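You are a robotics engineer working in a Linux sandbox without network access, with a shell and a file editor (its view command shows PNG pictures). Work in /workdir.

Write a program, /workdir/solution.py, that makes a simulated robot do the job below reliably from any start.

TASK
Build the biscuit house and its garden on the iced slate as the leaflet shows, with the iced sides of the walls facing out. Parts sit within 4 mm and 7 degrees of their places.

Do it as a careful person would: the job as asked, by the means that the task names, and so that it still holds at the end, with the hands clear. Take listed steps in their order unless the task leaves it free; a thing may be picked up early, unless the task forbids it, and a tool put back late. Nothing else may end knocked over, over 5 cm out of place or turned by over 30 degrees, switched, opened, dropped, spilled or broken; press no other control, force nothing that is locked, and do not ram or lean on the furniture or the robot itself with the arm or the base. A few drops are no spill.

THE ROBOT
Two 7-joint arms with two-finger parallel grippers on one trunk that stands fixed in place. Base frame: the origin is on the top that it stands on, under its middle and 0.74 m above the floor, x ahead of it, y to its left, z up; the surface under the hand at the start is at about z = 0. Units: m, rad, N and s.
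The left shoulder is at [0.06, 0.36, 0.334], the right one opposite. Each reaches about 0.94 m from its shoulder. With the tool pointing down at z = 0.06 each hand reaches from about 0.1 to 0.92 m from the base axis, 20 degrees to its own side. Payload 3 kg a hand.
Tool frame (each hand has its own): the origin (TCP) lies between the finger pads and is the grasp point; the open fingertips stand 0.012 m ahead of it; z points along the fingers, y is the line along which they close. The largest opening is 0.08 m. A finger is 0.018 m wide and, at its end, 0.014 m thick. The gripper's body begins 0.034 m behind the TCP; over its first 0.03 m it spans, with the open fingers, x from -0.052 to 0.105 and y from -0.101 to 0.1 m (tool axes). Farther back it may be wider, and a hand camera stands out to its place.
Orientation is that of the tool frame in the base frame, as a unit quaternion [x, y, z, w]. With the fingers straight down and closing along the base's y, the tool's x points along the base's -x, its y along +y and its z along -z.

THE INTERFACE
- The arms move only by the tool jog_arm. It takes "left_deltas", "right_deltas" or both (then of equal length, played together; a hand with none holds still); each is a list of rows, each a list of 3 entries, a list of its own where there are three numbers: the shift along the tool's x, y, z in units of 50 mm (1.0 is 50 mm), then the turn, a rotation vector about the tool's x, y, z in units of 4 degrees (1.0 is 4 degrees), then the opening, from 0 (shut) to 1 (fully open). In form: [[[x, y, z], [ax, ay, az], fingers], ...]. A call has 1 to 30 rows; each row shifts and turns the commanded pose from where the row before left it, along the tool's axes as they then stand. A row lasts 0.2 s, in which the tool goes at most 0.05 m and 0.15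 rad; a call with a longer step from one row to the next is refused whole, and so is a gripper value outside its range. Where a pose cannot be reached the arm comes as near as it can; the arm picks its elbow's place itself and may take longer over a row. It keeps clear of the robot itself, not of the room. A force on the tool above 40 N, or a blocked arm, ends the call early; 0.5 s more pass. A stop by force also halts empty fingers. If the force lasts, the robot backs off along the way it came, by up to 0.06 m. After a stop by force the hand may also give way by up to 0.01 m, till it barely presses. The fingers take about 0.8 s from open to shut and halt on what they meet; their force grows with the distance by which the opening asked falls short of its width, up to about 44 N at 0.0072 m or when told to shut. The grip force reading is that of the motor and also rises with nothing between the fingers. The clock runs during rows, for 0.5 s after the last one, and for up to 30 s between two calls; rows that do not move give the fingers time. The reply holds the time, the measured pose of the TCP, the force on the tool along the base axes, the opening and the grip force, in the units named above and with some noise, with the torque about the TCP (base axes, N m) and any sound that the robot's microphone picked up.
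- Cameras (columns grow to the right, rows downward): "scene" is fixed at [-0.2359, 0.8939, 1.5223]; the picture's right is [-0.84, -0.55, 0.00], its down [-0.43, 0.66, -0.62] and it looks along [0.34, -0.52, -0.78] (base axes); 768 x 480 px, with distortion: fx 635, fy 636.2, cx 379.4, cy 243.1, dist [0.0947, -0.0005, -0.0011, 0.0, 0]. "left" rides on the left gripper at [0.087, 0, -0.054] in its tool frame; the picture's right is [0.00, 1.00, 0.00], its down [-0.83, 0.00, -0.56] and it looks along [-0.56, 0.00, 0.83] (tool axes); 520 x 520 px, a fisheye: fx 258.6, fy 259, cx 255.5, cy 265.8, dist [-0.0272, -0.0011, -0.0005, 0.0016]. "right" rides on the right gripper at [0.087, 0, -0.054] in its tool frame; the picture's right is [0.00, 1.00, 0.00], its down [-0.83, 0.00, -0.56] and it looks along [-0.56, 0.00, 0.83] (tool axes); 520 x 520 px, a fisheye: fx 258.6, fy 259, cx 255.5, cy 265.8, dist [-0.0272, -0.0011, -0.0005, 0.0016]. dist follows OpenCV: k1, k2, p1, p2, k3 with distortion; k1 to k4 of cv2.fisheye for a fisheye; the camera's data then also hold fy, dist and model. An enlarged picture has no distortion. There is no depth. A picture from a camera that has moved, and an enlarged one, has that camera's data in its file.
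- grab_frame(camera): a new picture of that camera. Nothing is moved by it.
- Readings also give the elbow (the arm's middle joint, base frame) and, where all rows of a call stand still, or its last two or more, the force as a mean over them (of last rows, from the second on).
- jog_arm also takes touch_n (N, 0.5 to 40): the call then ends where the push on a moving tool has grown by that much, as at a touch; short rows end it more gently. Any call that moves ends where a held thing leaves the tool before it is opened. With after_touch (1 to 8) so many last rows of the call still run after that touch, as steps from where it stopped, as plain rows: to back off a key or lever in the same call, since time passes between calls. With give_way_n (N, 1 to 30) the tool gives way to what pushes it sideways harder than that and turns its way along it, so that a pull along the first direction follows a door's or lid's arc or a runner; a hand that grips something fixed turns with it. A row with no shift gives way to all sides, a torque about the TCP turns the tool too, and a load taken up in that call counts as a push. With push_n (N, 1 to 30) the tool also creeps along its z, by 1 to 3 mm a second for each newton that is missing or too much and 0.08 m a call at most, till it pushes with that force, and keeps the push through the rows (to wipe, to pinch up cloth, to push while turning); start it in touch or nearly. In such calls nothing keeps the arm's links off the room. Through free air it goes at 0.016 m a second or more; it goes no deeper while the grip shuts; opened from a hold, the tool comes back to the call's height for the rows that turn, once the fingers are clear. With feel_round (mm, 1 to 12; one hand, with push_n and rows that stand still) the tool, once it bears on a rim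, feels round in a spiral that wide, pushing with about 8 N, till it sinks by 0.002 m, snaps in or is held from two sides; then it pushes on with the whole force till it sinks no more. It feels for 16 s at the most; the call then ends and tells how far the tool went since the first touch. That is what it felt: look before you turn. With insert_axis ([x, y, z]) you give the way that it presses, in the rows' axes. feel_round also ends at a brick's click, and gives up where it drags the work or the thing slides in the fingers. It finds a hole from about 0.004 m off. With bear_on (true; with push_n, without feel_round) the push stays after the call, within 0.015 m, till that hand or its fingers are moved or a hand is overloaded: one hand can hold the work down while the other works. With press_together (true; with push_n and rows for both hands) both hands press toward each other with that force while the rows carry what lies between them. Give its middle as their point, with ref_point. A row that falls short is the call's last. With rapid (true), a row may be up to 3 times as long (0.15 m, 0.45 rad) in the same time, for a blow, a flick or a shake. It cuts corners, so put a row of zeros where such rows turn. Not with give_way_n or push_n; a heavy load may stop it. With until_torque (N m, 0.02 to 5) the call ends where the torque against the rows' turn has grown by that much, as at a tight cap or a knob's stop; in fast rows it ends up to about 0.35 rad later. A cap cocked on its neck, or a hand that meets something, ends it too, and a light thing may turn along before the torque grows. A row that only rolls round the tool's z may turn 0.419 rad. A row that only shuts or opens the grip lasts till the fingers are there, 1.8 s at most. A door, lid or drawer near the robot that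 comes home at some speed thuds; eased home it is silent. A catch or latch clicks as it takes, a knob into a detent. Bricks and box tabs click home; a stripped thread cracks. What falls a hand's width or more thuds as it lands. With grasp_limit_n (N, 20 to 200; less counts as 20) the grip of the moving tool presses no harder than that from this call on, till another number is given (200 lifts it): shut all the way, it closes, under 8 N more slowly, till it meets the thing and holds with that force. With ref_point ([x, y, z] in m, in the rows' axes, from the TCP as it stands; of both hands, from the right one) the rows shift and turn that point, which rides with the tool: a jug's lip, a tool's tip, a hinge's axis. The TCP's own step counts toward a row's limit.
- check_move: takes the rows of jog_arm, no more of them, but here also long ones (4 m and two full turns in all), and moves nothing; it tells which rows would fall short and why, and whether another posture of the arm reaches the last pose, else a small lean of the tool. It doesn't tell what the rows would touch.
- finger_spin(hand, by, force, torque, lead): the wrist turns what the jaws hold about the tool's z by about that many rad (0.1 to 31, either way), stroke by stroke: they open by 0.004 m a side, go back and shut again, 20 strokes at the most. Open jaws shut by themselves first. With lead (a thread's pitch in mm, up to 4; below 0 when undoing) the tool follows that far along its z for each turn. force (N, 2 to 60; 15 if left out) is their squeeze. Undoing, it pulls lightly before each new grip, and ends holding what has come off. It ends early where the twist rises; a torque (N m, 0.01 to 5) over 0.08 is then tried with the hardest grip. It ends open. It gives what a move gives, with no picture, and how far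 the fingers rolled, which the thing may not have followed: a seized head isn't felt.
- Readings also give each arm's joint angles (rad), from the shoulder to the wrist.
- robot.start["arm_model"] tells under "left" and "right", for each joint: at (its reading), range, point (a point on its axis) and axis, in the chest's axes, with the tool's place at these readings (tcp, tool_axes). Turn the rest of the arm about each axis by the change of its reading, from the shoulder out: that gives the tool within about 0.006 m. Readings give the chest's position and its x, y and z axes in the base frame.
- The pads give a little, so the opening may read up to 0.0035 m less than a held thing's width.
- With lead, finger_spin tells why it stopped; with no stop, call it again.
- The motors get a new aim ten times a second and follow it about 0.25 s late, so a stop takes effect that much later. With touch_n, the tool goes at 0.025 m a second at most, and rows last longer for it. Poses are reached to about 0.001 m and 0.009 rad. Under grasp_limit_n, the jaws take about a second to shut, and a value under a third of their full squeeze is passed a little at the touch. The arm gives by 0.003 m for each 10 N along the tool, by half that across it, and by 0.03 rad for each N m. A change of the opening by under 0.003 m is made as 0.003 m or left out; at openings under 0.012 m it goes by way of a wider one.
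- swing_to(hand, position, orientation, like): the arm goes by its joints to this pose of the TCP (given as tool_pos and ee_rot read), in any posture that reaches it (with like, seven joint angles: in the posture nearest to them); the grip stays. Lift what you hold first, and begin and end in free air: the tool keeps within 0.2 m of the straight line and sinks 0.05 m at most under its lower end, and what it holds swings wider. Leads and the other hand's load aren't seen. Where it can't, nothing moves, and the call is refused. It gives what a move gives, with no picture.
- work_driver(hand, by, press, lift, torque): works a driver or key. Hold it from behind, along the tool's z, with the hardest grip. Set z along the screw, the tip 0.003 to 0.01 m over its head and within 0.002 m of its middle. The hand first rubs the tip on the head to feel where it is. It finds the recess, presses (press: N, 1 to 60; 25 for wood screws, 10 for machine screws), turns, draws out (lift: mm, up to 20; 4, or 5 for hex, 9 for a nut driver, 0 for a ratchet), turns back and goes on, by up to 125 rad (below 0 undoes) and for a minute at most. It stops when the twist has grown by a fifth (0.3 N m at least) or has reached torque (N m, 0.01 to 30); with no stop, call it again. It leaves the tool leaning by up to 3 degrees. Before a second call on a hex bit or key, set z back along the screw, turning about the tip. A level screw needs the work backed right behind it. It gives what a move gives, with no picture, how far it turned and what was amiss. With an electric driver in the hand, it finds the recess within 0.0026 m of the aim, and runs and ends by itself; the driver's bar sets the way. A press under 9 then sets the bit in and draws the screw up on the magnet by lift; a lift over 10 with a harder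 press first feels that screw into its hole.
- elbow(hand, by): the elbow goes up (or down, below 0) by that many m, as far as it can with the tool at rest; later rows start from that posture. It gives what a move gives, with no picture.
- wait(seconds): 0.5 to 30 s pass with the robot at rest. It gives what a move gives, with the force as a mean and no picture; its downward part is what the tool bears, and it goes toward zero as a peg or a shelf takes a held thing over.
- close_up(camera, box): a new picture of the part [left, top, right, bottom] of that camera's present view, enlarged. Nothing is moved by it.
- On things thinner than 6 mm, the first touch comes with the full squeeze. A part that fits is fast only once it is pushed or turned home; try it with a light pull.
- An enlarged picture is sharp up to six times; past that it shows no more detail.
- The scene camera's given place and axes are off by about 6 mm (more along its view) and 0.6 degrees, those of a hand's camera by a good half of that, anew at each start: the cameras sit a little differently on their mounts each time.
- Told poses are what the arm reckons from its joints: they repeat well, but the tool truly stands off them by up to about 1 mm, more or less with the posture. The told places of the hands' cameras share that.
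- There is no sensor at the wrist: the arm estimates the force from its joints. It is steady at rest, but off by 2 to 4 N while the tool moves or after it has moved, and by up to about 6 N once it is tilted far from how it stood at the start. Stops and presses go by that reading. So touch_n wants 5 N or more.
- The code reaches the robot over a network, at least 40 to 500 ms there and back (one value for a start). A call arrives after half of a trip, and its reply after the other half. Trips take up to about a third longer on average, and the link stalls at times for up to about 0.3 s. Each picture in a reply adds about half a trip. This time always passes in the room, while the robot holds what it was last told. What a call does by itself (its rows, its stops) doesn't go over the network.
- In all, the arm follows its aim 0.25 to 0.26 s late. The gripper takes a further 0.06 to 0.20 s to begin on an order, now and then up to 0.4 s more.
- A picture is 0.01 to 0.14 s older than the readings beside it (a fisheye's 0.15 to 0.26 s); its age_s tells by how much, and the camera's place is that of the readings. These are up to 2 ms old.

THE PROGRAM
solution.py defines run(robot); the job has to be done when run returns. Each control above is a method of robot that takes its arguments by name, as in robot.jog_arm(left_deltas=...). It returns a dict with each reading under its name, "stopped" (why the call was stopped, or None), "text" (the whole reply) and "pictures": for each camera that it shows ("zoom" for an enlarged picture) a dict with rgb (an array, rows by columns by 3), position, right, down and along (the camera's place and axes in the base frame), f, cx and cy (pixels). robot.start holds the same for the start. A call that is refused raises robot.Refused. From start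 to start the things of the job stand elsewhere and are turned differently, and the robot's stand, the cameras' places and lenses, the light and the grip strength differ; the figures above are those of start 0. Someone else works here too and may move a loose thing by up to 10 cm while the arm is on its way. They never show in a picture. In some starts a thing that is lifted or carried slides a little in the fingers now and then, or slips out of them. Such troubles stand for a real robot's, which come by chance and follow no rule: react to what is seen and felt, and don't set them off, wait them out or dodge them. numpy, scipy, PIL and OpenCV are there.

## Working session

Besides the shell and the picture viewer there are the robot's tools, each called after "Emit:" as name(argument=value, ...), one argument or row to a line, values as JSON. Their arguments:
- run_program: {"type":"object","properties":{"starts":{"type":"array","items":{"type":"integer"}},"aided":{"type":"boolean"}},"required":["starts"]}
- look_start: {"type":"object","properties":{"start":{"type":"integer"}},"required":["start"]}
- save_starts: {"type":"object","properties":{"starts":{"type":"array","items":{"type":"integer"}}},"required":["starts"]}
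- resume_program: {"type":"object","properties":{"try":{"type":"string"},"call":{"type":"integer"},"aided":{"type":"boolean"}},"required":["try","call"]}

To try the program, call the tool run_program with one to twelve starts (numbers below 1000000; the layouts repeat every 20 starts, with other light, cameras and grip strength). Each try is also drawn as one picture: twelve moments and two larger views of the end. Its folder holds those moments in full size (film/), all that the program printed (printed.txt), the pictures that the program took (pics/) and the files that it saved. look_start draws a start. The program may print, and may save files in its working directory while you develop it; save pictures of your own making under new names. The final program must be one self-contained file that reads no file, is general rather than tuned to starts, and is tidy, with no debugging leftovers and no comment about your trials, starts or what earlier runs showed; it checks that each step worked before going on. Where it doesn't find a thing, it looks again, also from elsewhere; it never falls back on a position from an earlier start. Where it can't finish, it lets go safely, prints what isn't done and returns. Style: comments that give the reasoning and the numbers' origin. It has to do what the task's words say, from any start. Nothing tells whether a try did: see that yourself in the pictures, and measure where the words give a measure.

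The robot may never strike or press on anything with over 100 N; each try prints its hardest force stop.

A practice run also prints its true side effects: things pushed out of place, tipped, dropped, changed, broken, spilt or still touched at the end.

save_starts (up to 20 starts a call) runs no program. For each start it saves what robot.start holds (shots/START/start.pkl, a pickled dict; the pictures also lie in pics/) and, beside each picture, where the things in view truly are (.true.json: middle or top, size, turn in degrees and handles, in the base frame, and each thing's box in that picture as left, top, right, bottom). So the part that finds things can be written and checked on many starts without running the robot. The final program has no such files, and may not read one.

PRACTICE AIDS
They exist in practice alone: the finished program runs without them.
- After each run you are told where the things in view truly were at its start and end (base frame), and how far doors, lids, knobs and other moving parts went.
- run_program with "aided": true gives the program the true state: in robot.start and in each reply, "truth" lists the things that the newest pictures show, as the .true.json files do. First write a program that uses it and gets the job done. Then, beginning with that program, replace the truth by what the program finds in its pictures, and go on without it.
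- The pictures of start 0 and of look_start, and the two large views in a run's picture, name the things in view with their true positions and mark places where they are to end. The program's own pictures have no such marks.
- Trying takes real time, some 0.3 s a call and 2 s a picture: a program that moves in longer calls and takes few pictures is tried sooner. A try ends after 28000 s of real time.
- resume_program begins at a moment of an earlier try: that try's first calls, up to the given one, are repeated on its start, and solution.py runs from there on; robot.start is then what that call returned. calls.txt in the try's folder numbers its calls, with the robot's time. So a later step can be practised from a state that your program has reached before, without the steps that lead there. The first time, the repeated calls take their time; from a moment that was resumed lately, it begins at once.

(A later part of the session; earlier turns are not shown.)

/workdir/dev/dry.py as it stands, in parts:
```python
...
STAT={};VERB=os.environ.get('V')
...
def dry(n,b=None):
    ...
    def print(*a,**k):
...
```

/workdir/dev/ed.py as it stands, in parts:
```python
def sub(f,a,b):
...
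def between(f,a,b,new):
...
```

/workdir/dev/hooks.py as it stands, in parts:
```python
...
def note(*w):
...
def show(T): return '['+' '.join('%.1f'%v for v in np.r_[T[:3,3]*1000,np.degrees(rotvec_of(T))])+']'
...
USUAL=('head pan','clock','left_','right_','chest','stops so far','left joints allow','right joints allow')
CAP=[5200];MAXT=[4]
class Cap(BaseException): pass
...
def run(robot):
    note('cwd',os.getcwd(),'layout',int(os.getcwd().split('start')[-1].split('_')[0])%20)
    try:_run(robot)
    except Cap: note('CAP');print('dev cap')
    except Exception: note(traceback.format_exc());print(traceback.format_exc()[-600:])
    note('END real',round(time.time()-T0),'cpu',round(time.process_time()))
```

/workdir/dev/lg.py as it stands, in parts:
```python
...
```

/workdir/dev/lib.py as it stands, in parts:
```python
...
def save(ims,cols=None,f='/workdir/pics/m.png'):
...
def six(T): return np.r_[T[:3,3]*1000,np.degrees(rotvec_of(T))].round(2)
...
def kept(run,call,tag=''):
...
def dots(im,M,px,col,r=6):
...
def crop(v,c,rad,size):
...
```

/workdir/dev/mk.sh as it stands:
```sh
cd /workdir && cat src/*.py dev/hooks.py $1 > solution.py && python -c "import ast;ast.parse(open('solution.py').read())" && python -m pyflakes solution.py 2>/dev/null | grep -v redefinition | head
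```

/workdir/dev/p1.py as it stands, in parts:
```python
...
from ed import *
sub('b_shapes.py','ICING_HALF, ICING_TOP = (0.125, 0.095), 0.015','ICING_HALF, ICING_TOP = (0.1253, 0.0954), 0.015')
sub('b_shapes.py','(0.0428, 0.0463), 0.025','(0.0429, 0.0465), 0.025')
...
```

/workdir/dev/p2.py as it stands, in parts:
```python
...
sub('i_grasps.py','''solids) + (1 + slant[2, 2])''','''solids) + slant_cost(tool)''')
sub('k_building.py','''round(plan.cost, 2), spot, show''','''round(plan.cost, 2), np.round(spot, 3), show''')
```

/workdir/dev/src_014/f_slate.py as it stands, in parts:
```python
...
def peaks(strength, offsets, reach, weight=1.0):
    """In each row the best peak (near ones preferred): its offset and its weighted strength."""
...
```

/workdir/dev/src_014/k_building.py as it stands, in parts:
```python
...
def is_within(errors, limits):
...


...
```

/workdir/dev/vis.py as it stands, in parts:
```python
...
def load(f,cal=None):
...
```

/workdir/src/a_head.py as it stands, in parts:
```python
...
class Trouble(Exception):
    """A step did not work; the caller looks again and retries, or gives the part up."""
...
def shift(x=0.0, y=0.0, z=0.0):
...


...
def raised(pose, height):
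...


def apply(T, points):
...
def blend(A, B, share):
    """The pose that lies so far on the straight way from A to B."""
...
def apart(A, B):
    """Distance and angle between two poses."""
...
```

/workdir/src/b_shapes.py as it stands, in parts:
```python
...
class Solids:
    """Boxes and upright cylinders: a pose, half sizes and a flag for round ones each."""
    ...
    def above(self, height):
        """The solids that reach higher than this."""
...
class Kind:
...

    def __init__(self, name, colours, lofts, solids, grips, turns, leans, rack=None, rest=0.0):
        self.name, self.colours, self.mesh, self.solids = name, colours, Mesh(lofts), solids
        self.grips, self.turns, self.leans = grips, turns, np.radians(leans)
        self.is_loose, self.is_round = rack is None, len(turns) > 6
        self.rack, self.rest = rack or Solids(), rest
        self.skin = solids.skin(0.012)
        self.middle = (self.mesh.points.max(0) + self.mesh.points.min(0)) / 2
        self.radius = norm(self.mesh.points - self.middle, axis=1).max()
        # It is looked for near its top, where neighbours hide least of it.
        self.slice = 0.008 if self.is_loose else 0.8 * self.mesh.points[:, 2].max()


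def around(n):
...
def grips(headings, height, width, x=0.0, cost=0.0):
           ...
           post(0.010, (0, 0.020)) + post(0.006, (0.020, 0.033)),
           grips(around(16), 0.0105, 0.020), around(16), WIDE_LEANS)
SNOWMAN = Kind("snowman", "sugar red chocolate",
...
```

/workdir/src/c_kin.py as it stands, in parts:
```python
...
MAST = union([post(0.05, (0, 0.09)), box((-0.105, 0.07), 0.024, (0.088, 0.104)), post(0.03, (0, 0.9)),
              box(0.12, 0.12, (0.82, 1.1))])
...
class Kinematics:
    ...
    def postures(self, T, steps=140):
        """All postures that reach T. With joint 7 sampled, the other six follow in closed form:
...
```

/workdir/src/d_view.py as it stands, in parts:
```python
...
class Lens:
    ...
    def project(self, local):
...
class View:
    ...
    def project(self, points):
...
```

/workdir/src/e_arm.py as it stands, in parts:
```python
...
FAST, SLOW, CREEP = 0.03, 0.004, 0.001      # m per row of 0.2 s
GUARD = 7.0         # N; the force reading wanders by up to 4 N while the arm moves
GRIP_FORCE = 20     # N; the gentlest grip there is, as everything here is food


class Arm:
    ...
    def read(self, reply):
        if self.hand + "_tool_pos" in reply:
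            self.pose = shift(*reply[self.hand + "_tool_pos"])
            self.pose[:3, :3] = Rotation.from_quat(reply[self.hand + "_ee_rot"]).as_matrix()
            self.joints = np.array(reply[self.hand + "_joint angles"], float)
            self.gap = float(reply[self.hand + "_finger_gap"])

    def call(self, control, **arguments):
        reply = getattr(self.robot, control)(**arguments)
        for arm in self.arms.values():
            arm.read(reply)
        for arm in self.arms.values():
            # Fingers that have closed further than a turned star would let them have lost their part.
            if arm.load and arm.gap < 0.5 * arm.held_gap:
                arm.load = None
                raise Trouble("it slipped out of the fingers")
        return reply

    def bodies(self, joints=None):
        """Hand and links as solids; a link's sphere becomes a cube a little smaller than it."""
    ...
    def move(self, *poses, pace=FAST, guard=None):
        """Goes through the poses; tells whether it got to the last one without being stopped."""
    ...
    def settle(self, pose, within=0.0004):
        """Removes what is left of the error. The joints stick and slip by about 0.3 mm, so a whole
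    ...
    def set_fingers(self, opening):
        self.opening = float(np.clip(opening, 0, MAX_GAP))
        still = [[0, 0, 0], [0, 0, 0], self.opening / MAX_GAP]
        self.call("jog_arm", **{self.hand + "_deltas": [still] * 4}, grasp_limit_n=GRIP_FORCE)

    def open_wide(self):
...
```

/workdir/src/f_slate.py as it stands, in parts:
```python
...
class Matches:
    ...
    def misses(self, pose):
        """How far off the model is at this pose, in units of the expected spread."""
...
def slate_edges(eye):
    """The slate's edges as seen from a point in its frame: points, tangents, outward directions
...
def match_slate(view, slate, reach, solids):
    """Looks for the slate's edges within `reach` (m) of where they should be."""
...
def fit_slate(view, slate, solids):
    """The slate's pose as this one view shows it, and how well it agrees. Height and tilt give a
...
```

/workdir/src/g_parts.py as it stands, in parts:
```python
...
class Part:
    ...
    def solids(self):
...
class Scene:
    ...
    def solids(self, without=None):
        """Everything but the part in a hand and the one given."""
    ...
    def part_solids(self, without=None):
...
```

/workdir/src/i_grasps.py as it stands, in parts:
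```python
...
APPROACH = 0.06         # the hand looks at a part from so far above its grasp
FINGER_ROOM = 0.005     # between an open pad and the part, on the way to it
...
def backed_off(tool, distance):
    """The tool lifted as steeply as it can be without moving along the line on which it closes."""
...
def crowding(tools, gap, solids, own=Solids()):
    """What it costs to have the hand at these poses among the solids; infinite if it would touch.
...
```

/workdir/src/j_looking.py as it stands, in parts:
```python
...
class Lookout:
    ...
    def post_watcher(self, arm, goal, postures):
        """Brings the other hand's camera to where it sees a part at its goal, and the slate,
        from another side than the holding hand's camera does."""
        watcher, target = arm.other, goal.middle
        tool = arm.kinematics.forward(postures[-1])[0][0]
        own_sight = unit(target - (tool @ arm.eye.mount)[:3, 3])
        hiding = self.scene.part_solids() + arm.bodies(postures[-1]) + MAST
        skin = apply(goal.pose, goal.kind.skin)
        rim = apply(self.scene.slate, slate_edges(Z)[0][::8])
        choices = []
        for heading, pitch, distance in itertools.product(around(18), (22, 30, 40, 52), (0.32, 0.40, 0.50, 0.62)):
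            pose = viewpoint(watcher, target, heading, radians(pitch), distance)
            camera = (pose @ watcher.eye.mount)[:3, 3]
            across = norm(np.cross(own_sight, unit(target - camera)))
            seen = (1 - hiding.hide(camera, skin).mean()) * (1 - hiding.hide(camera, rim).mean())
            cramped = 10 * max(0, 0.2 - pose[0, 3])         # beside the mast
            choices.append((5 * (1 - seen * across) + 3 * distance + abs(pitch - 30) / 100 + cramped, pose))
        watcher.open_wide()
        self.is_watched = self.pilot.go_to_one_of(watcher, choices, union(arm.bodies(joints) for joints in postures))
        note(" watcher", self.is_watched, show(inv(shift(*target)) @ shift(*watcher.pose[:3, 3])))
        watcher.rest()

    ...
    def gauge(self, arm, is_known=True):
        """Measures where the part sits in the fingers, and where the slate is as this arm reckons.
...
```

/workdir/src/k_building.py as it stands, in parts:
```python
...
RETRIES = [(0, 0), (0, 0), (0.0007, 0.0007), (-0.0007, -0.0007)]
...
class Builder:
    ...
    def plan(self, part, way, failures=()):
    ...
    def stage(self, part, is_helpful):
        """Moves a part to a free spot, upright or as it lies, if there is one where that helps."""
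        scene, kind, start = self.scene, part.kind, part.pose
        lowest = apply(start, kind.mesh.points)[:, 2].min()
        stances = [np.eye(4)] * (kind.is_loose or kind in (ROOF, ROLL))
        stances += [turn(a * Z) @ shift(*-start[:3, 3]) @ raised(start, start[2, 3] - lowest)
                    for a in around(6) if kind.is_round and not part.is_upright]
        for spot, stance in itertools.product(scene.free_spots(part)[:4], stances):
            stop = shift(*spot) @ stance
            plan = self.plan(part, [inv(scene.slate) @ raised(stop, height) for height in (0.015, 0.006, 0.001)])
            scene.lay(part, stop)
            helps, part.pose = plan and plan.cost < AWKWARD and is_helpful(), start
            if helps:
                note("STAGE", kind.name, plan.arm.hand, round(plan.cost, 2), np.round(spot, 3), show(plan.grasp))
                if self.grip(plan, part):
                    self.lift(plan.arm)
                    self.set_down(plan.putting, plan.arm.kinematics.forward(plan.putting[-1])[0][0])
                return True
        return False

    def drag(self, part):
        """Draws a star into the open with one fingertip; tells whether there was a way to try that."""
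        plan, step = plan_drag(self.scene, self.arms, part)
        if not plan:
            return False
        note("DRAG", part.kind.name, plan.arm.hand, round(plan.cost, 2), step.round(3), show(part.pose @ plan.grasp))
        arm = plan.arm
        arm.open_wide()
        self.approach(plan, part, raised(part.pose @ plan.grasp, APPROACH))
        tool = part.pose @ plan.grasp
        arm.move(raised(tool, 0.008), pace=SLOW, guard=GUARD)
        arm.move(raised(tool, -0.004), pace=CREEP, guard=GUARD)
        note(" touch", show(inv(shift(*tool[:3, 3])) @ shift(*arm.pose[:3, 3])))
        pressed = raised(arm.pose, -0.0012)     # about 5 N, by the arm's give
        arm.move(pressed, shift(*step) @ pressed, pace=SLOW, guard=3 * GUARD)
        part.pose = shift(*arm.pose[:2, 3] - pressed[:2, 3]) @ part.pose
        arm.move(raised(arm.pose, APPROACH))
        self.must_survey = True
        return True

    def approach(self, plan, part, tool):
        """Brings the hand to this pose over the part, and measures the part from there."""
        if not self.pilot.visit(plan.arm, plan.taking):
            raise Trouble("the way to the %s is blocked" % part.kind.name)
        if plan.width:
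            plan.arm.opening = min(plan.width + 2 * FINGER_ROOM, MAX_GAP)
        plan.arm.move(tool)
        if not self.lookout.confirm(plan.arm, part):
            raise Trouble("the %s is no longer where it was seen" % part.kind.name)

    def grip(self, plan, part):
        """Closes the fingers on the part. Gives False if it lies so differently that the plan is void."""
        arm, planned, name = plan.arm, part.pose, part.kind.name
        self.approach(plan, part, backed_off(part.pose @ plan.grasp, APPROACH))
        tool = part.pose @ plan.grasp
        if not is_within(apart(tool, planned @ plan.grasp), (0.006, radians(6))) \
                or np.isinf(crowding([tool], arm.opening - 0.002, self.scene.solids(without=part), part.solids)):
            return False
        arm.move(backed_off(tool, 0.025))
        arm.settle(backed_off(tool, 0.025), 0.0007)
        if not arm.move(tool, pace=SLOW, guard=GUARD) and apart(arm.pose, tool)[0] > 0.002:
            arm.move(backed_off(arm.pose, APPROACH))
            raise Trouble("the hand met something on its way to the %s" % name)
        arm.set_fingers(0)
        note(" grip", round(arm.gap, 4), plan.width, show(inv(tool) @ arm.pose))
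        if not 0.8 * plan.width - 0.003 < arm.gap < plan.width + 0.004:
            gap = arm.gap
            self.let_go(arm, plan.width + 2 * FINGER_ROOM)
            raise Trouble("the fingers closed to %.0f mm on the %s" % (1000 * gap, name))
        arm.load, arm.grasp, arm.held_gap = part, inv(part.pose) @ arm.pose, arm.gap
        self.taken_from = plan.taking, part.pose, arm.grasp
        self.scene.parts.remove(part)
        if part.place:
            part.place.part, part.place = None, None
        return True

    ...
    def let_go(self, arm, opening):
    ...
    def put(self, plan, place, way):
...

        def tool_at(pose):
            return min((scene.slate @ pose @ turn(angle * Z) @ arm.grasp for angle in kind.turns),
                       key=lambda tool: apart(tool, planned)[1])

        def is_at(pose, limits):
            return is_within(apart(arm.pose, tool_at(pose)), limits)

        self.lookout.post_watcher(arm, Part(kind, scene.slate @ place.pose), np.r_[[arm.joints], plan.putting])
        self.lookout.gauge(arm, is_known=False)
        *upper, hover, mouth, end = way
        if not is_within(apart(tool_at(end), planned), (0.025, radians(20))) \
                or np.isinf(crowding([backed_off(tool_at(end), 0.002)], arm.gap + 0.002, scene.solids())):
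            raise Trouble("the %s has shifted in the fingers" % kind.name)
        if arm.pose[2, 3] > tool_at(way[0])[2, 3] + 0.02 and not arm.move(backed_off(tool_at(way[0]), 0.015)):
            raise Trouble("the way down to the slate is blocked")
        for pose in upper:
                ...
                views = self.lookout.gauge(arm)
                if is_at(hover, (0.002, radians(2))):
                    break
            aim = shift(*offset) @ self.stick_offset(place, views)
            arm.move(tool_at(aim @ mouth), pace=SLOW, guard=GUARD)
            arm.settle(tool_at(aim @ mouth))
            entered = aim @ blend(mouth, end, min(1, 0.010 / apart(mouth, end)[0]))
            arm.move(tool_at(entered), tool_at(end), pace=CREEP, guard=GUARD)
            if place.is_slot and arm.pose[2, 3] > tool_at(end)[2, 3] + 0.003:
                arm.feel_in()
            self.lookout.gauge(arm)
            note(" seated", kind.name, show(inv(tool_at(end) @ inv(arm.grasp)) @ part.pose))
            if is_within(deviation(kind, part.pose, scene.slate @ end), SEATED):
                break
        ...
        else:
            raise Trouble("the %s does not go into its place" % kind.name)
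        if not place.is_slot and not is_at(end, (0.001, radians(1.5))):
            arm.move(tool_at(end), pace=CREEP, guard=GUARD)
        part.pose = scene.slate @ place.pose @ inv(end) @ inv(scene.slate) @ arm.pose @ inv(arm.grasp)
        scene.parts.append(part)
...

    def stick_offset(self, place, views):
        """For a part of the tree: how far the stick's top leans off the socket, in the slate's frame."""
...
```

```bash
cd /workdir; export OMP_NUM_THREADS=1; cat src/f_slate.py | sed -n 1,150p; cat > dev/t60.py <<'EOF'
from lib import *
k,S,vs,sol=kept('019_start47',193,'lost');v=vs[0]
S2,a=fit_slate(v,S,sol);print(a,six(inv(S)@S2))
im,M=crop(v,apply(S,0.02*Z),0.2,800)
m=match_slate(v,S2,.0015,sol);P=apply(S2,slate_edges(apply(inv(S2),v.position))[0])
dots(im,M,v.project(P),(255,0,255));e=np.abs(m.misses(S2))<2;mp=(m.pixels+m.peaks[:,None]*m.normals)[m.found];dots(im,M,mp[e],(0,255,255));dots(im,M,mp[~e],(255,128,0))
print(len(m.points),m.found.sum(),v.rgb.shape)
save([im[::-1,::-1]])
EOF
cd dev; python t60.py
```

```text
# ---------------------------------------------------------------- fitting models to edges

def edge_normals(view, points, tangents, outward):
    """The pixels of edge points, and the edge's outward normals in the picture."""
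    pixels = view.project(points)
    normals = unit(view.project(points + 1e-4 * tangents) - pixels)[:, ::-1] * [1, -1]
    return pixels, normals * np.sign(((view.project(points + 1e-4 * outward) - pixels) * normals).sum(1))[:, None]


def profiles(view, image, points, tangents, outward, reach):
    """The image across each edge point, from inside to outside, averaged a little along the edge.
    Gives the points' pixels, their normals, the offsets along those, and the values there."""
    pixels, normals = edge_normals(view, points, tangents, outward)
    along = normals[:, ::-1] * [1, -1]
    offsets = np.arange(-math.ceil(reach) - 3, math.ceil(reach) + 3.1, 0.5)
    spots = (pixels[:, None, None] + offsets[:, None, None] * normals[:, None, None]
             + np.arange(-2, 3)[:, None] * along[:, None, None])
    return pixels, normals, offsets, sample(image, spots).mean(2)


def slope(values):
    """The rise over 1.5 px along each profile."""
    kernel = np.float32([[-1, -2, -2, 0, 2, 2, 1]]) / 5
    return cv2.filter2D(values, -1, kernel, borderType=cv2.BORDER_REPLICATE)


class Matches:
    """The edge points of a model that one view has in sight, and where it shows them.

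    For each point: its place in the model, its pixel and normal at the pose looked at, and the
    strength of the edge at the offsets along that normal, in units of the least that counts.
    The match is the best peak within `reach` pixels, where near ones are preferred.
    """

    def __init__(self, view, pose, points, pixels, normals, offsets, strength, reach):
        self.view, self.points, self.pixels, self.normals = view, points, pixels, normals
        self.offsets, self.strength = offsets, strength
        middle = strength[:, 1:-1]
        is_peak = (middle >= strength[:, :-2]) & (middle > strength[:, 2:]) & (np.abs(offsets[1:-1]) <= reach)
        rated = is_peak * middle * np.exp(-0.5 * (offsets[1:-1] / reach) ** 2)
        rows, best = np.arange(len(rated)), rated.argmax(1)
        a, b, c = (strength[rows, best + i] for i in range(3))
        self.found = rated[rows, best] > 1
        self.peaks = offsets[best + 1] + 0.25 * np.clip((a - c) / np.minimum(a - 2 * b + c, -1e-9), -1, 1)
        size = norm(apply(pose, points) - view.position, axis=1) / view.lens.focal[0]
        # An edge is good to 0.3 px and the models to 0.25 mm; wide searches are trusted less.
        self.spread = np.sqrt(0.3 ** 2 + (0.00025 / size) ** 2 + (reach / 6) ** 2)

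    def offsets_at(self, pose):
        return ((self.view.project(apply(pose, self.points)) - self.pixels) * self.normals).sum(1)

    def misses(self, pose):
        """How far off the model is at this pose, in units of the expected spread."""
        return ((self.offsets_at(pose) - self.peaks) / self.spread)[self.found]


def best_guess(matches, poses, spreads):
    """The numbers for which the models' `poses` lie on the most edges. Random trials that narrow
    down, unlike a descent, don't get caught on a neighbouring edge."""
    chance, guess = np.random.default_rng(0), np.zeros(len(spreads))
    slopes = [np.array([m.offsets_at(poses(0.1 * step)[i]) - m.offsets_at(poses(0 * step)[i])
                        for step in np.diag(spreads)]) * 10 for i, m in enumerate(matches)]
    for width, blur in ((1.3, 7), (0.7, 5), (0.35, 3), (0.15, 1)):
        trials = np.r_[[guess], guess + width * chance.normal(size=(1500, len(spreads)))]
        scores = -2 * (trials ** 2).sum(1)
        for m, rates in zip(matches, slopes):
            votes = maximum_filter1d(np.maximum(m.strength, 0) / (np.abs(m.strength) + 2), blur)
            columns = np.rint(2 * (trials @ rates - m.offsets[0])).astype(int).clip(0, len(m.offsets) - 1)
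            scores += votes[np.arange(len(votes)), columns].sum(1)
        guess = trials[scores.argmax()]
    return guess * spreads


def softened(misses):
    """Residuals whose squares add up to Cauchy's loss, so that wrong matches count little.
    Neighbouring edge points err together: about four of them are worth one measurement."""
    return 0.5 * np.sign(misses) * np.sqrt(np.log1p(misses ** 2))


def solve(residuals, spreads, start):
    """The numbers that make the residuals least, each held near zero by its expected spread."""
    return spreads * least_squares(lambda u: np.r_[residuals(u * spreads), u], start / spreads,
                                   method="lm", xtol=1e-3, ftol=1e-4, max_nfev=25 * len(spreads)).x


# ---------------------------------------------------------------- the slate and the cameras' calibration

CELL = 0.003
BENCH = np.stack(np.meshgrid(np.arange(0.05, 0.62, CELL), np.arange(-0.64, 0.66, CELL), [0.0],
                             indexing="ij"), -1)[:, :, 0]      # where the hands can work on the table


def from_above(view, image, height):
    """An image of the view laid on the bench at this height, and where that holds."""
    pixels = view.project(BENCH + height * Z)
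    return sample(image, pixels), view.is_open(pixels)


def within(x, y, half, grow=0.0, middle=(0, 0)):
    return (np.abs(x - middle[0]) < half[0] + grow) & (np.abs(y - middle[1]) < half[1] + grow)


def match_pattern(image, pattern, turns, radius):
    """For each spot of the bench, how well a pattern of weights fits the image, and at which turn."""
    half = int(radius / CELL)
    u, v = np.mgrid[-half:half + 1, -half:half + 1] * CELL
    padded = cv2.copyMakeBorder(np.float32(image), half, half, half, half, cv2.BORDER_CONSTANT)
    best, yaws = np.full(image.shape, -np.inf), np.zeros(image.shape)
    for yaw in turns:
        c, s = math.cos(yaw), math.sin(yaw)
        scores = cv2.matchTemplate(padded, np.float32(pattern(c * u + s * v, c * v - s * u)), cv2.TM_CCORR)
        best, yaws = np.maximum(best, scores), np.where(scores > best, yaw, yaws)
    return best, yaws


def best_spot(scores, yaws):
    cell = np.unravel_index(scores.argmax(), scores.shape)
    return planar(*BENCH[cell], yaws[cell])


def slate_pattern(x, y):
    """White icing, a darker band round it, and the house's dark groove, which tells the ends apart."""
    groove = within(x, y, FLOOR_HALF, 0.007, HOUSE) & ~within(x, y, FLOOR_HALF, 0.001, HOUSE)
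    icing = within(x, y, ICING_HALF) & ~groove
    band = within(x, y, ICING_HALF, 0.012) & ~within(x, y, ICING_HALF)
    return icing / icing.sum() - 0.7 * band / band.sum() - 0.3 * groove / groove.sum()


def spot_slate(view):
    """The slate's rough pose. Blue light sets the icing off from all the wood."""
    blue, seen = from_above(view, np.float32(view.rgb[..., 2]), ICING_TOP)
    blue = np.where(seen, blue / np.percentile(blue[seen], 95), 0.7)
    return best_spot(*match_pattern(np.minimum(blue, 1) - 0.7, slate_pattern, around(120), 0.18))


def slate_edges(eye):
    """The slate's edges as seen from a point in its frame: points, tangents, outward directions
    and the sign of the step in brightness. A side of slate or icing that faces the eye ends at
    its foot; grooves and sockets show by the shade in them, which begins a little under their
    rounded rims. The heights come from one joint fit to pictures from all sides."""
    rectangles = [((0, 0), ICING_HALF, 0.0142, 0.0146, -1, 0.005), ((0, 0), SLATE_HALF, 0, SLATE_TOP, 1, 0.005),
                  (HOUSE, FLOOR_HALF, 0.0244, 0.0244, -1, 0.003)]
    rectangles += [(slot, FENCE_SLOT_HALF, 0.0219, 0.0219, 1, 0.003) for slot in FENCE_SLOTS]
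    rows = []
    for centre, half, foot, top, step, spacing in rectangles:
        for outward in (X, Y, -X, -Y):
            tangent = np.cross(Z, outward)
            middle, length = np.r_[centre, 0] + np.r_[half, 0] * outward, np.abs(tangent[:2]) @ half - spacing
            middle += (foot if (eye - middle) @ outward > 0 else top) * Z
0.33816425120772947 [-2.48 -0.11  0.94  0.06 -0.02  0.08]
414 182 (520, 520, 3)
```

View /workdir/pics/m.png

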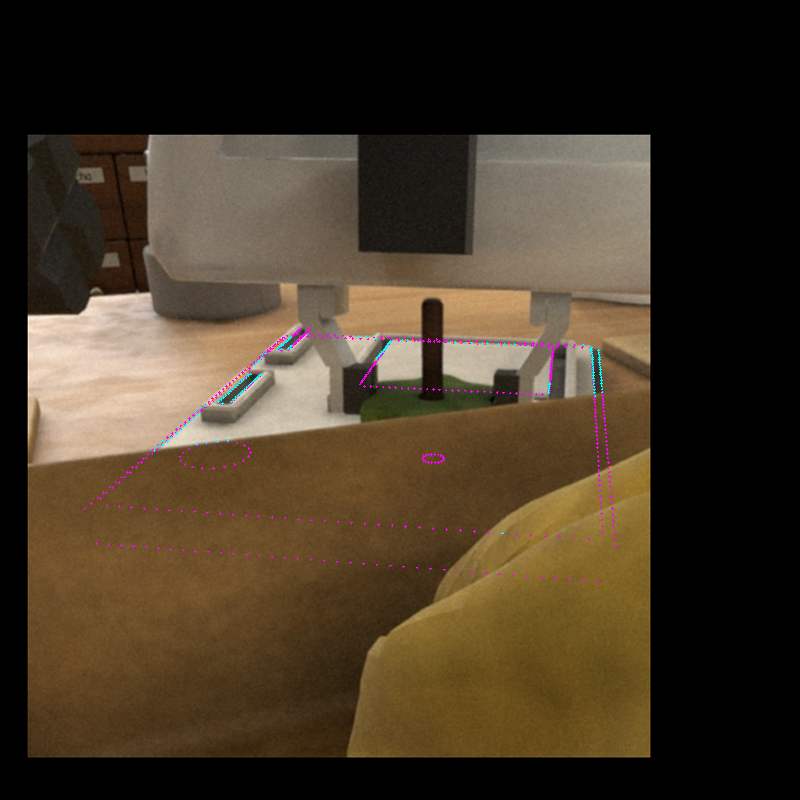

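```bash
cd /workdir; grep -c "blocked" runs/01[689]_start*/log.txt | grep -v ":0"; grep -h "stopped" runs/01[689]_start*/log.txt | grep -v '!!' | sed 's/.*hand): //; s/; the comm.*//' | sort | uniq -c | sort -rn | head; cat > dev/e10.py <<'EOF'
from ed import *
sub('e_arm.py','''GRIP_FORCE = 20     # N; the gentlest grip there is, as everything here is food
''','''GRIP_FORCE = 20     # N; the lowest limit there is, as everything here is food
NO_LIMIT = 200      # only without a limit do the jaws go straight to the opening asked
PINCH_FORCE = 2.5   # N; enough for a fragile part of a few grams, while soft food dents from 7 N on
''')
sub('e_arm.py','''            self.gap = float(reply[self.hand + "_finger_gap"])
''','''            self.gap = float(reply[self.hand + "_finger_gap"])
            self.squeeze = float(reply[self.hand + "_finger_force"])
''')
sub('e_arm.py','''            # Fingers that have closed further than a turned star would let them have lost their part.
            if arm.load and arm.gap < 0.5 * arm.held_gap:
''','''            # Fingers have lost their part if they closed further than a turned star would let them,
            # or if the force of a pinch is gone.
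            if arm.load and (arm.gap < 0.5 * arm.held_gap or arm.load.kind.is_fragile and arm.squeeze < 0.4):
''')
sub('e_arm.py','''                return False
        length, angle''','''                if "blocked" in reply["stopped"]:
                    raise Trouble("the %s arm met something" % self.hand)
                return False
        length, angle''')
sub('e_arm.py','''        self.call("jog_arm", **{self.hand + "_deltas": [still] * 4}, grasp_limit_n=GRIP_FORCE)
''','''        self.call("jog_arm", **{self.hand + "_deltas": [still] * 4}, grasp_limit_n=NO_LIMIT if opening else GRIP_FORCE)

    def pinch(self, width):
        """Takes a part that 20 N would crush. Jaws and pads press with 2 to 3.5 N for each mm that the
        opening falls short of its width. It is met to 0.6 mm, and only from 3 mm away or more."""
        for short in (0.0013, 0.002, 0.0027):
            self.set_fingers(width + 0.004)
            self.set_fingers(width - short)
            note("  pinch", short, self.gap, self.squeeze)
            if self.squeeze > PINCH_FORCE:
                break
''')
sub('b_shapes.py','''rack=None, rest=0.0):''','''rack=None, rest=0.0):''')
sub('b_shapes.py','''        self.rack, self.rest = rack or Solids(), rest
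''','''        self.is_fragile = name in ("wafer roll", "meringue tip")
        self.rack, self.rest = rack or Solids(), rest
''')
sub('b_shapes.py','grips(around(16), 0.0105, 0.020)','grips(around(16), 0.0105, 0.0198)')
sub('j_looking.py','''hiding = self.scene.part_solids() + arm.bodies(postures[-1]) + MAST''','''hiding = self.scene.part_solids() + self.scene.room.above(0.03) + arm.bodies(postures[-1]) + MAST''')
between('k_building.py','''        tool = part.pose @ plan.grasp
        if not is_within(apart(tool, planned''','''        arm.load, arm.grasp, arm.held_gap''','''        tool = part.pose @ plan.grasp
        if part.kind.is_round and part.is_upright:      # its own turn doesn't matter
            tool = shift(*part.pose[:3, 3] - planned[:3, 3]) @ planned @ plan.grasp
        if not is_within(apart(tool, planned @ plan.grasp), (0.006, radians(6))) \\
                or np.isinf(crowding([tool], arm.opening - 0.002, self.scene.solids(without=part), part.solids)):
            return False
        arm.move(backed_off(tool, 0.025))
        arm.settle(backed_off(tool, 0.025), 0.0007)
        # The force reading may jump by itself, but not twice at one spot.
        if not any(arm.move(tool, pace=SLOW, guard=GUARD) or apart(arm.pose, tool)[0] < 0.002 for _ in range(2)):
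            arm.move(backed_off(arm.pose, APPROACH))
            raise Trouble("the hand met something on its way to the %s" % name)
        if part.kind.is_fragile:
            arm.pinch(plan.width)
        else:
            arm.set_fingers(0)
        note(" grip", round(arm.gap, 4), plan.width, show(inv(tool) @ arm.pose))
        if not 0.8 * plan.width - 0.003 < arm.gap < plan.width + 0.004 or arm.squeeze < 1:
            self.let_go(arm, plan.width + 2 * FINGER_ROOM)
            raise Trouble("the fingers did not get hold of the %s" % name)
''')
between('k_building.py','''        self.lookout.post_watcher(arm, Part(kind''','''            if place.is_slot and arm.pose[2, 3]''','''        def bring(*poses, pace=SLOW):
            """A part that sits far otherwise than planned would take the hand among the other things."""
            if not is_within(apart(tool_at(end), planned), (0.025, radians(20))) \\
                    or np.isinf(crowding([backed_off(tool_at(end), 0.002)], arm.gap + 0.002, scene.solids())):
                raise Trouble("the %s has shifted in the fingers" % kind.name)
            return arm.move(*map(tool_at, poses), pace=pace, guard=None if pace == FAST else GUARD)

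        *upper, hover, mouth, end = way
        self.lookout.post_watcher(arm, Part(kind, scene.slate @ place.pose), np.r_[[arm.joints], plan.putting])
        self.lookout.gauge(arm, is_known=False)
        if arm.pose[2, 3] > tool_at(way[0])[2, 3] + 0.02 and not bring(raised(way[0], 0.015), pace=FAST):
            raise Trouble("the way down to the slate is blocked")
        for pose in upper:
            bring(pose)
        for offset in RETRIES:
            for _ in range(3):
                bring(hover)
                views = self.lookout.gauge(arm)
                if is_at(hover, (0.002, radians(2))):
                    break
            aim = shift(*offset) @ self.stick_offset(place, views)
            bring(aim @ mouth)
            arm.settle(tool_at(aim @ mouth))
            bring(aim @ blend(mouth, end, min(1, 0.010 / apart(mouth, end)[0])), end, pace=CREEP)
''')
sub('k_building.py','''            arm.move(tool_at(end), pace=CREEP, guard=GUARD)
        part.pose = scene''','''            arm.move(tool_at(end), pace=CREEP, guard=GUARD)
        part.pose = scene''')
EOF
cat dev/ed.py; cd dev && python e10.py; cd ..; sed -n '/def put(self/,/def stick_offset/p' src/k_building.py
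```

```text
runs/016_start10/log.txt:5
runs/016_start16/log.txt:5
runs/016_start3/log.txt:5
runs/016_start4/log.txt:3
runs/016_start5/log.txt:5
runs/016_start6/log.txt:5
runs/019_start40/log.txt:4
runs/019_start45/log.txt:20
     44 the force on the tool changed by as much as was asked
     24 it sank and bears again, or is held from two sides
     10 the arm was blocked (hand on something outside)
      2 the arm was blocked (arm near the robot's body)
      1  226 TROUBLE the right arm was stopped on its way
def sub(f,a,b):
    f='/workdir/src/'+f;s=open(f).read();assert s.count(a)==1,(f,a[:60],s.count(a));open(f,'w').write(s.replace(a,b))
def between(f,a,b,new):
    f='/workdir/src/'+f;s=open(f).read();i=s.index(a);j=s.index(b,i) if b else len(s);open(f,'w').write(s[:i]+new+s[j:])
    def put(self, plan, place, way):
        """Lowers the part in the hand along this way, lets it go at its end and looks at it there."""
        arm, part, scene = plan.arm, plan.arm.load, self.scene
        kind = part.kind
        planned = arm.kinematics.forward(plan.putting[-1])[0][0]

        def tool_at(pose):
            return min((scene.slate @ pose @ turn(angle * Z) @ arm.grasp for angle in kind.turns),
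                       key=lambda tool: apart(tool, planned)[1])

        def is_at(pose, limits):
            return is_within(apart(arm.pose, tool_at(pose)), limits)

        def bring(*poses, pace=SLOW):
            """A part that sits far otherwise than planned would take the hand among the other things."""
            if not is_within(apart(tool_at(end), planned), (0.025, radians(20))) \
                    or np.isinf(crowding([backed_off(tool_at(end), 0.002)], arm.gap + 0.002, scene.solids())):
                raise Trouble("the %s has shifted in the fingers" % kind.name)
            return arm.move(*map(tool_at, poses), pace=pace, guard=None if pace == FAST else GUARD)

        *upper, hover, mouth, end = way
        self.lookout.post_watcher(arm, Part(kind, scene.slate @ place.pose), np.r_[[arm.joints], plan.putting])
        self.lookout.gauge(arm, is_known=False)
        if arm.pose[2, 3] > tool_at(way[0])[2, 3] + 0.02 and not bring(raised(way[0], 0.015), pace=FAST):
            raise Trouble("the way down to the slate is blocked")
        for pose in upper:
            bring(pose)
        for offset in RETRIES:
            for _ in range(3):
                bring(hover)
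                views = self.lookout.gauge(arm)
                if is_at(hover, (0.002, radians(2))):
                    break
            aim = shift(*offset) @ self.stick_offset(place, views)
            bring(aim @ mouth)
            arm.settle(tool_at(aim @ mouth))
            bring(aim @ blend(mouth, end, min(1, 0.010 / apart(mouth, end)[0])), end, pace=CREEP)
            if place.is_slot and arm.pose[2, 3] > tool_at(end)[2, 3] + 0.003:
                arm.feel_in()
            self.lookout.gauge(arm)
            note(" seated", kind.name, show(inv(tool_at(end) @ inv(arm.grasp)) @ part.pose))
            if is_within(deviation(kind, part.pose, scene.slate @ end), SEATED):
                break
            arm.move(raised(arm.pose, mouth[2, 3] - (inv(scene.slate) @ part.pose)[2, 3]), pace=SLOW)
        else:
            raise Trouble("the %s does not go into its place" % kind.name)
        if not place.is_slot and not is_at(end, (0.001, radians(1.5))):
            arm.move(tool_at(end), pace=CREEP, guard=GUARD)
        part.pose = scene.slate @ place.pose @ inv(end) @ inv(scene.slate) @ arm.pose @ inv(arm.grasp)
        scene.parts.append(part)
        self.let_go(arm, arm.gap + 2 * RELEASE_ROOM + 0.002)
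        if not self.lookout.inspect(arm, part, place):
            raise Trouble("the %s did not stay in its place" % kind.name)
        self.judge(part, place)

    def stick_offset(self, place, views):
```

```bash
cd /workdir; grep -n "blocked" runs/019_start40/log.txt | cut -c1-50; python dev/lg.py 019:40 225 300 'held|STAIR|fit|icing|  slate' | cut -c1-190 | head -50; for s in 41 42 43 44 47; do grep -h "DRAG\|STAGE\|out of reach\|refused\|no route" runs/019_start$s/log.txt | cut -c1-120 | sed "s/^/$s /" | head -7; done
```

```text
173: 254    !! jog_arm right stopped in row 3 (rig
174: 254 stopped right stopped in row 3 (right han
176: 256    !! jog_arm right stopped in row 6 (rig
177: 256 stopped right stopped in row 6 (right han
 228 watcher True [-31.8 176.0 135.0 0.0 0.0 0.0]
 235 stick 0.92 [-0.4 -0.4 72. ]
 243 seated small star [-0.1 -0.2 1.8 0.0 0.3 -0.2]
 249 remeasure small star 0.89 [0.2 -0.3 -0.3 0.2 -0.0 -0.9]
 249 JUDGE small star [0.3 0.0 -0.3 0.2 0.1 59.1] [0.0004 0.0154] True
 249 == FILL tiny star clock 420.3 real 842
 249 DRAG tiny star right 4.84 [0.097 0.026 0. ] [267.3 -545.2 34.2 93.2 -126.7 35.4]
 254 !! right row 3: the arm was blocked (arm near the robot's body) F [1.3,-0.4,1.7] gap 0.0794
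 254 stopped right stopped in row 3 (right hand): the arm was blocked (arm near the robot's body); the commanded pose is now the measured one [-0.0004 -0.0005 0.0318]
 255 confirm tiny star 0.47 0.66 [-0.3 -1.3 0.1 -0.3 0.1 2.0]
 256 !! right row 6: the arm was blocked (arm near the robot's body) F [-0.5,-1.4,2.4] gap 0.0794
 256 stopped right stopped in row 6 (right hand): the arm was blocked (arm near the robot's body); the commanded pose is now the measured one [-0.0001 -0.0014 0.0671]
 259 touch [-3.8 1.5 -1.2 0.0 0.0 0.0]
 279 !! right right hand out of reach,approached as far as the arm can: row 5 (row 5: joint 5,6 at its end (1 is at the shoulder); short by 0.021 m and 0.0 rad) F [0,-0.9,2.8] gap 0.0794
 298 == FILL tiny star clock 512.0 real 1039
 298 PLAN tiny star right 3.96 [0.9 1.5 16.9 76.4 -132.3 20.5]
41  215 DRAG medium star right 1.19 [0.1 0.  0. ] [216.5 -496.1 48.7 60.9 -125.4 -13.6]
41  312 no route right
41  316 no route right
42  219 refused it found no way there; nothing moved left [-1.187 -0.318  1.243  1.7   -0.131  2.1   -1.038] [-0.2822  0.91
42  221 refused it found no way there; nothing moved left [-0.712  0.286  1.197  1.723 -0.421  1.873 -1.417] [-0.2822  0.91
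42  223 refused it found no way there; nothing moved left [-0.496  0.6    1.206  1.733 -0.576  1.763 -1.592] [-0.2822  0.91
42  260    !! jog_arm right right hand out of reach, approached as far as the arm can: row 2 (row 2: joint 5, 6 at its end 
42  261 refused it found no way there; nothing moved right [-0.445 -0.227 -0.098  2.688  2.871 -0.574 -2.145] [ 0.257  -0.2
42  442 refused it found no way there; nothing moved right [-0.499 -0.798  0.     2.599 -0.002  1.3    0.002] [ 0.8583 -1.3
42  444 refused it found no way there; nothing moved right [ 0.171 -1.098 -0.08   2.646  0.044  1.239  0.384] [ 0.8583 -1.3
43   41 no route right
43  373 no route left
43  413    !! jog_arm left left hand out of reach, approached as far as the arm can: row 2 (row 2: joint 5, 6 at its end (1
43  414 refused it found no way there; nothing moved left [ 0.51  -0.309 -0.705  2.651  2.848 -0.574 -3.14 ] [ 0.5691 -0.32
43  416 refused it found no way there; nothing moved left [ 0.581 -0.335 -0.464  2.686  2.065 -0.206 -2.805] [ 0.5691 -0.32
47  268 DRAG medium star right 2.75 [0.05 0.   0.  ] [218.1 -401.5 54.6 65.3 -115.7 -19.1]
47  308 STAGE meringue tip left 2.72 [ 0.29 -0.16  0.01] [0.0 1.7 16.9 110.4 -110.4 29.6]
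47  347 DRAG medium star right 0.87 [0.1 0.  0. ] [259.3 -403.6 48.7 71.3 -119.2 -9.1]
```

```bash
cd /workdir; python - <<'EOF'
import sys;sys.path.insert(0,'dev')
from ed import *
sub('e_arm.py','if "blocked" in reply["stopped"]:','if "on something" in reply["stopped"]:')
sub('e_arm.py','"the %s arm met something"','"the %s arm leant on something"')
EOF
sed -i 's/^CAP=\[5200\]/CAP=[6000]/' dev/hooks.py; sed -i "s/note('END real',round(time.time()-T0),'cpu',round(time.process_time()))/note('END real',round(time.time()-T0),'cpu',round(time.process_time()),'MB',__import__('resource').getrusage(0).ru_maxrss\/\/1000)/" dev/hooks.py; sh dev/mk.sh; cat dev/dry.py; export OMP_NUM_THREADS=1; cd dev; timeout 500 python dry.py 8 2>&1 | tail -25 | cut -c1-200
```

```text
"""Kinematic dry run with perfect vision."""
__name__='x';exec(open('/workdir/dev/t20.py').read())
STAT={};VERB=os.environ.get('V')
def note(*w):
    if w[0] in('no route','TROUBLE','STAGE','DRAG','HANDOVER') or VERB: STAT['log'].append(' '.join(map(str,w)))
    if w[0]=='PLAN' and (w[3]>2.5): STAT['log'].append('%s %s %.1f'%w[1:4])
    if w[0]=='TROUBLE':
        STAT['tr']+=1
        if STAT['tr']>2: raise KeyboardInterrupt
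def show(T): return '['+' '.join('%.0f'%v for v in six(T))+']'
def keep(*a):pass
def dcall(self,control,**a):
    b=STAT['b']
    if control=='swing_to':
        q=np.array(a['like']);STAT['sw']+=1;STAT['len']+=np.abs(q-self.joints).max()
        STAT['zmax']=max(STAT['zmax'],self.kinematics.forward(q)[0][0,2,3]);self.joints=q
        self.pose=self.kinematics.forward(q)[0][0]
    if control=='jog_arm':
        for r in a[self.hand+'_deltas']:
            T=self.pose@shift(*np.array(r[0])*ROW_SHIFT)@turn(np.array(r[1])*ROW_TURN)
            if norm(r[0])+norm(r[1])>0:
                q=self.joints
                for _ in range(5):
                    F=self.kinematics.forward(np.r_[[q],q+1e-5*np.eye(7)])[0];e=lambda A,B:np.r_[B[:3,3]-A[:3,3],.2*rotvec_of(B@inv(A))]
                    J=np.array([e(F[0],f) for f in F[1:]]).T/1e-5;er=e(F[0],T)
                    if norm(er)<1e-4:break
                    q=np.clip(q+J.T@np.linalg.solve(J@J.T+1e-5*np.eye(6),er),self.kinematics.low,self.kinematics.high)
                if norm(er)>.002: STAT['log'].append('!jog unreachable '+self.hand+show(T));break
                self.joints=q
            self.pose=T
        c=clearance(self,self.joints,self.other.bodies())[0];own=self.kinematics.self_clearance(*self.kinematics.forward(self.joints))[0]
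        if (c<.015 or own<.025) and not STAT.get('ho'):STAT['log'].append('!near %s %.3f own %.3f'%(self.hand,c,own))
        self.gap=self.opening if self.opening>0 else STAT['w']-.001
    return {'stopped':None,'text':''}
Arm.call=dcall
Arm.snap=lambda *a:None
_grip=Builder.grip
def grip(self,plan,*a,**k): STAT['w']=plan.width;return _grip(self,plan,*a,**k)
Builder.grip=grip
Lookout.confirm=lambda *a:True
def gauge(self,arm,is_known=True):
    if not is_known and not self.is_watched: STAT['log'].append('unwatched '+arm.load.kind.name)
    arm.load.pose=arm.pose@inv(arm.grasp)
Lookout.gauge=gauge
Lookout.inspect=Lookout.remeasure=lambda *a:True
Builder.stick_offset=lambda *a:np.eye(4)
def slate_views(self):
    n=sum(self.aim(arm,apply(self.scene.slate,.04*Z),h*arm.side,52,.33) for arm,h in itertools.product(self.free_arms(),(-130,-40,30)[:4-len(self.free_arms())]))
    if n<3:STAT['log'].append('slate views %d'%n)
Lookout.slate_views=slate_views
def survey(self,places,views=None):
    n=sum(len(self.bench_views(a)) for a in self.free_arms())
    if n<14 and not places:STAT['log'].append('bench views %d'%n)
Lookout.survey=survey
def dry(n,b=None):
    b=b or true_builder(n);STAT.update(b=b,log=[],sw=0,len=0,zmax=0,tr=0);t0=time.time()
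    try: b.lookout.survey([]);b.build();b.finish()
    except KeyboardInterrupt:pass
    print(n,'done',sum(p.part is not None for p in b.places),'swings',STAT['sw'],'len %.0f zmax %.2f cpu %.0f |'%(STAT['len'],STAT['zmax'],time.time()-t0),('\n' if VERB else '; ').join(STAT['log'])[:9000 if VERB else 700],flush=True)
if not os.environ.get('LIB'):
    _p=print
    def print(*a,**k):
        if not str(a[0]).startswith(('Looking','Not done')):_p(*a,**k)
    for n in map(int,sys.argv[1:]): dry(n)
8 done 0 swings 39 len 74 zmax 0.40 cpu 5 | TROUBLE the fingers did not get hold of the round window gable; TROUBLE the fingers did not get hold of the round window gable; TROUBLE the fingers did not 
```

```bash
cd /workdir; python - <<'EOF'
s=open('dev/dry.py').read()
s=s.replace("self.gap=self.opening if self.opening>0 else STAT['w']-.001","w=STAT.get('w',0.01) or .01;self.gap=max(self.opening,w-.001);self.squeeze=5*(self.opening<w-.001)")
open('dev/dry.py','w').write(s)
EOF
export OMP_NUM_THREADS=1; cd dev; (timeout 550 python dry.py 8 12 > /tmp/d1 2>&1 &  timeout 550 python dry.py 9 14 > /tmp/d2 2>&1; wait); cut -c1-700 /tmp/d1 /tmp/d2
```

```text
8 done 16 swings 131 len 172 zmax 0.56 cpu 118 | DRAG medium star right 5.41 [0.15 0.   0.  ] [197 -406 43 48 -114 0]; STAGE meringue tip right 1.38 [ 0.29 -0.16  0.01] [1 0 16 31 -157 6]; medium star right 3.9
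12 done 16 swings 148 len 212 zmax 0.55 cpu 112 | !jog unreachable left[354 -74 240 -125 129 0]; wafer roll right 3.6; DRAG medium star right 0.99 [0.048 0.013 0.   ] [239 -490 49 61 -125 -14]; medium star right 5.0; tiny star right 3.1
9 done 16 swings 140 len 186 zmax 0.51 cpu 130 | DRAG tiny star right 2.27 [0.087 0.05  0.   ] [238 -416 55 75 -109 -14]; tiny star left 2.6
14 done 16 swings 146 len 189 zmax 0.51 cpu 108 | !jog unreachable right[203 -15 193 -78 136 18]; !jog unreachable right[248 -137 240 -102 121 24]; !jog unreachable right[231 97 240 70 142 24]; wafer roll left 4.1; DRAG medium star right 4.34 [0.15 0.   0.  ] [184 -382 47 32 -116 -16]; STAGE medium star left 4.37 [ 0.29 -0.16  0.01] [1 -1 16 -146 84 26]; no route right; tiny star left 2.5
```

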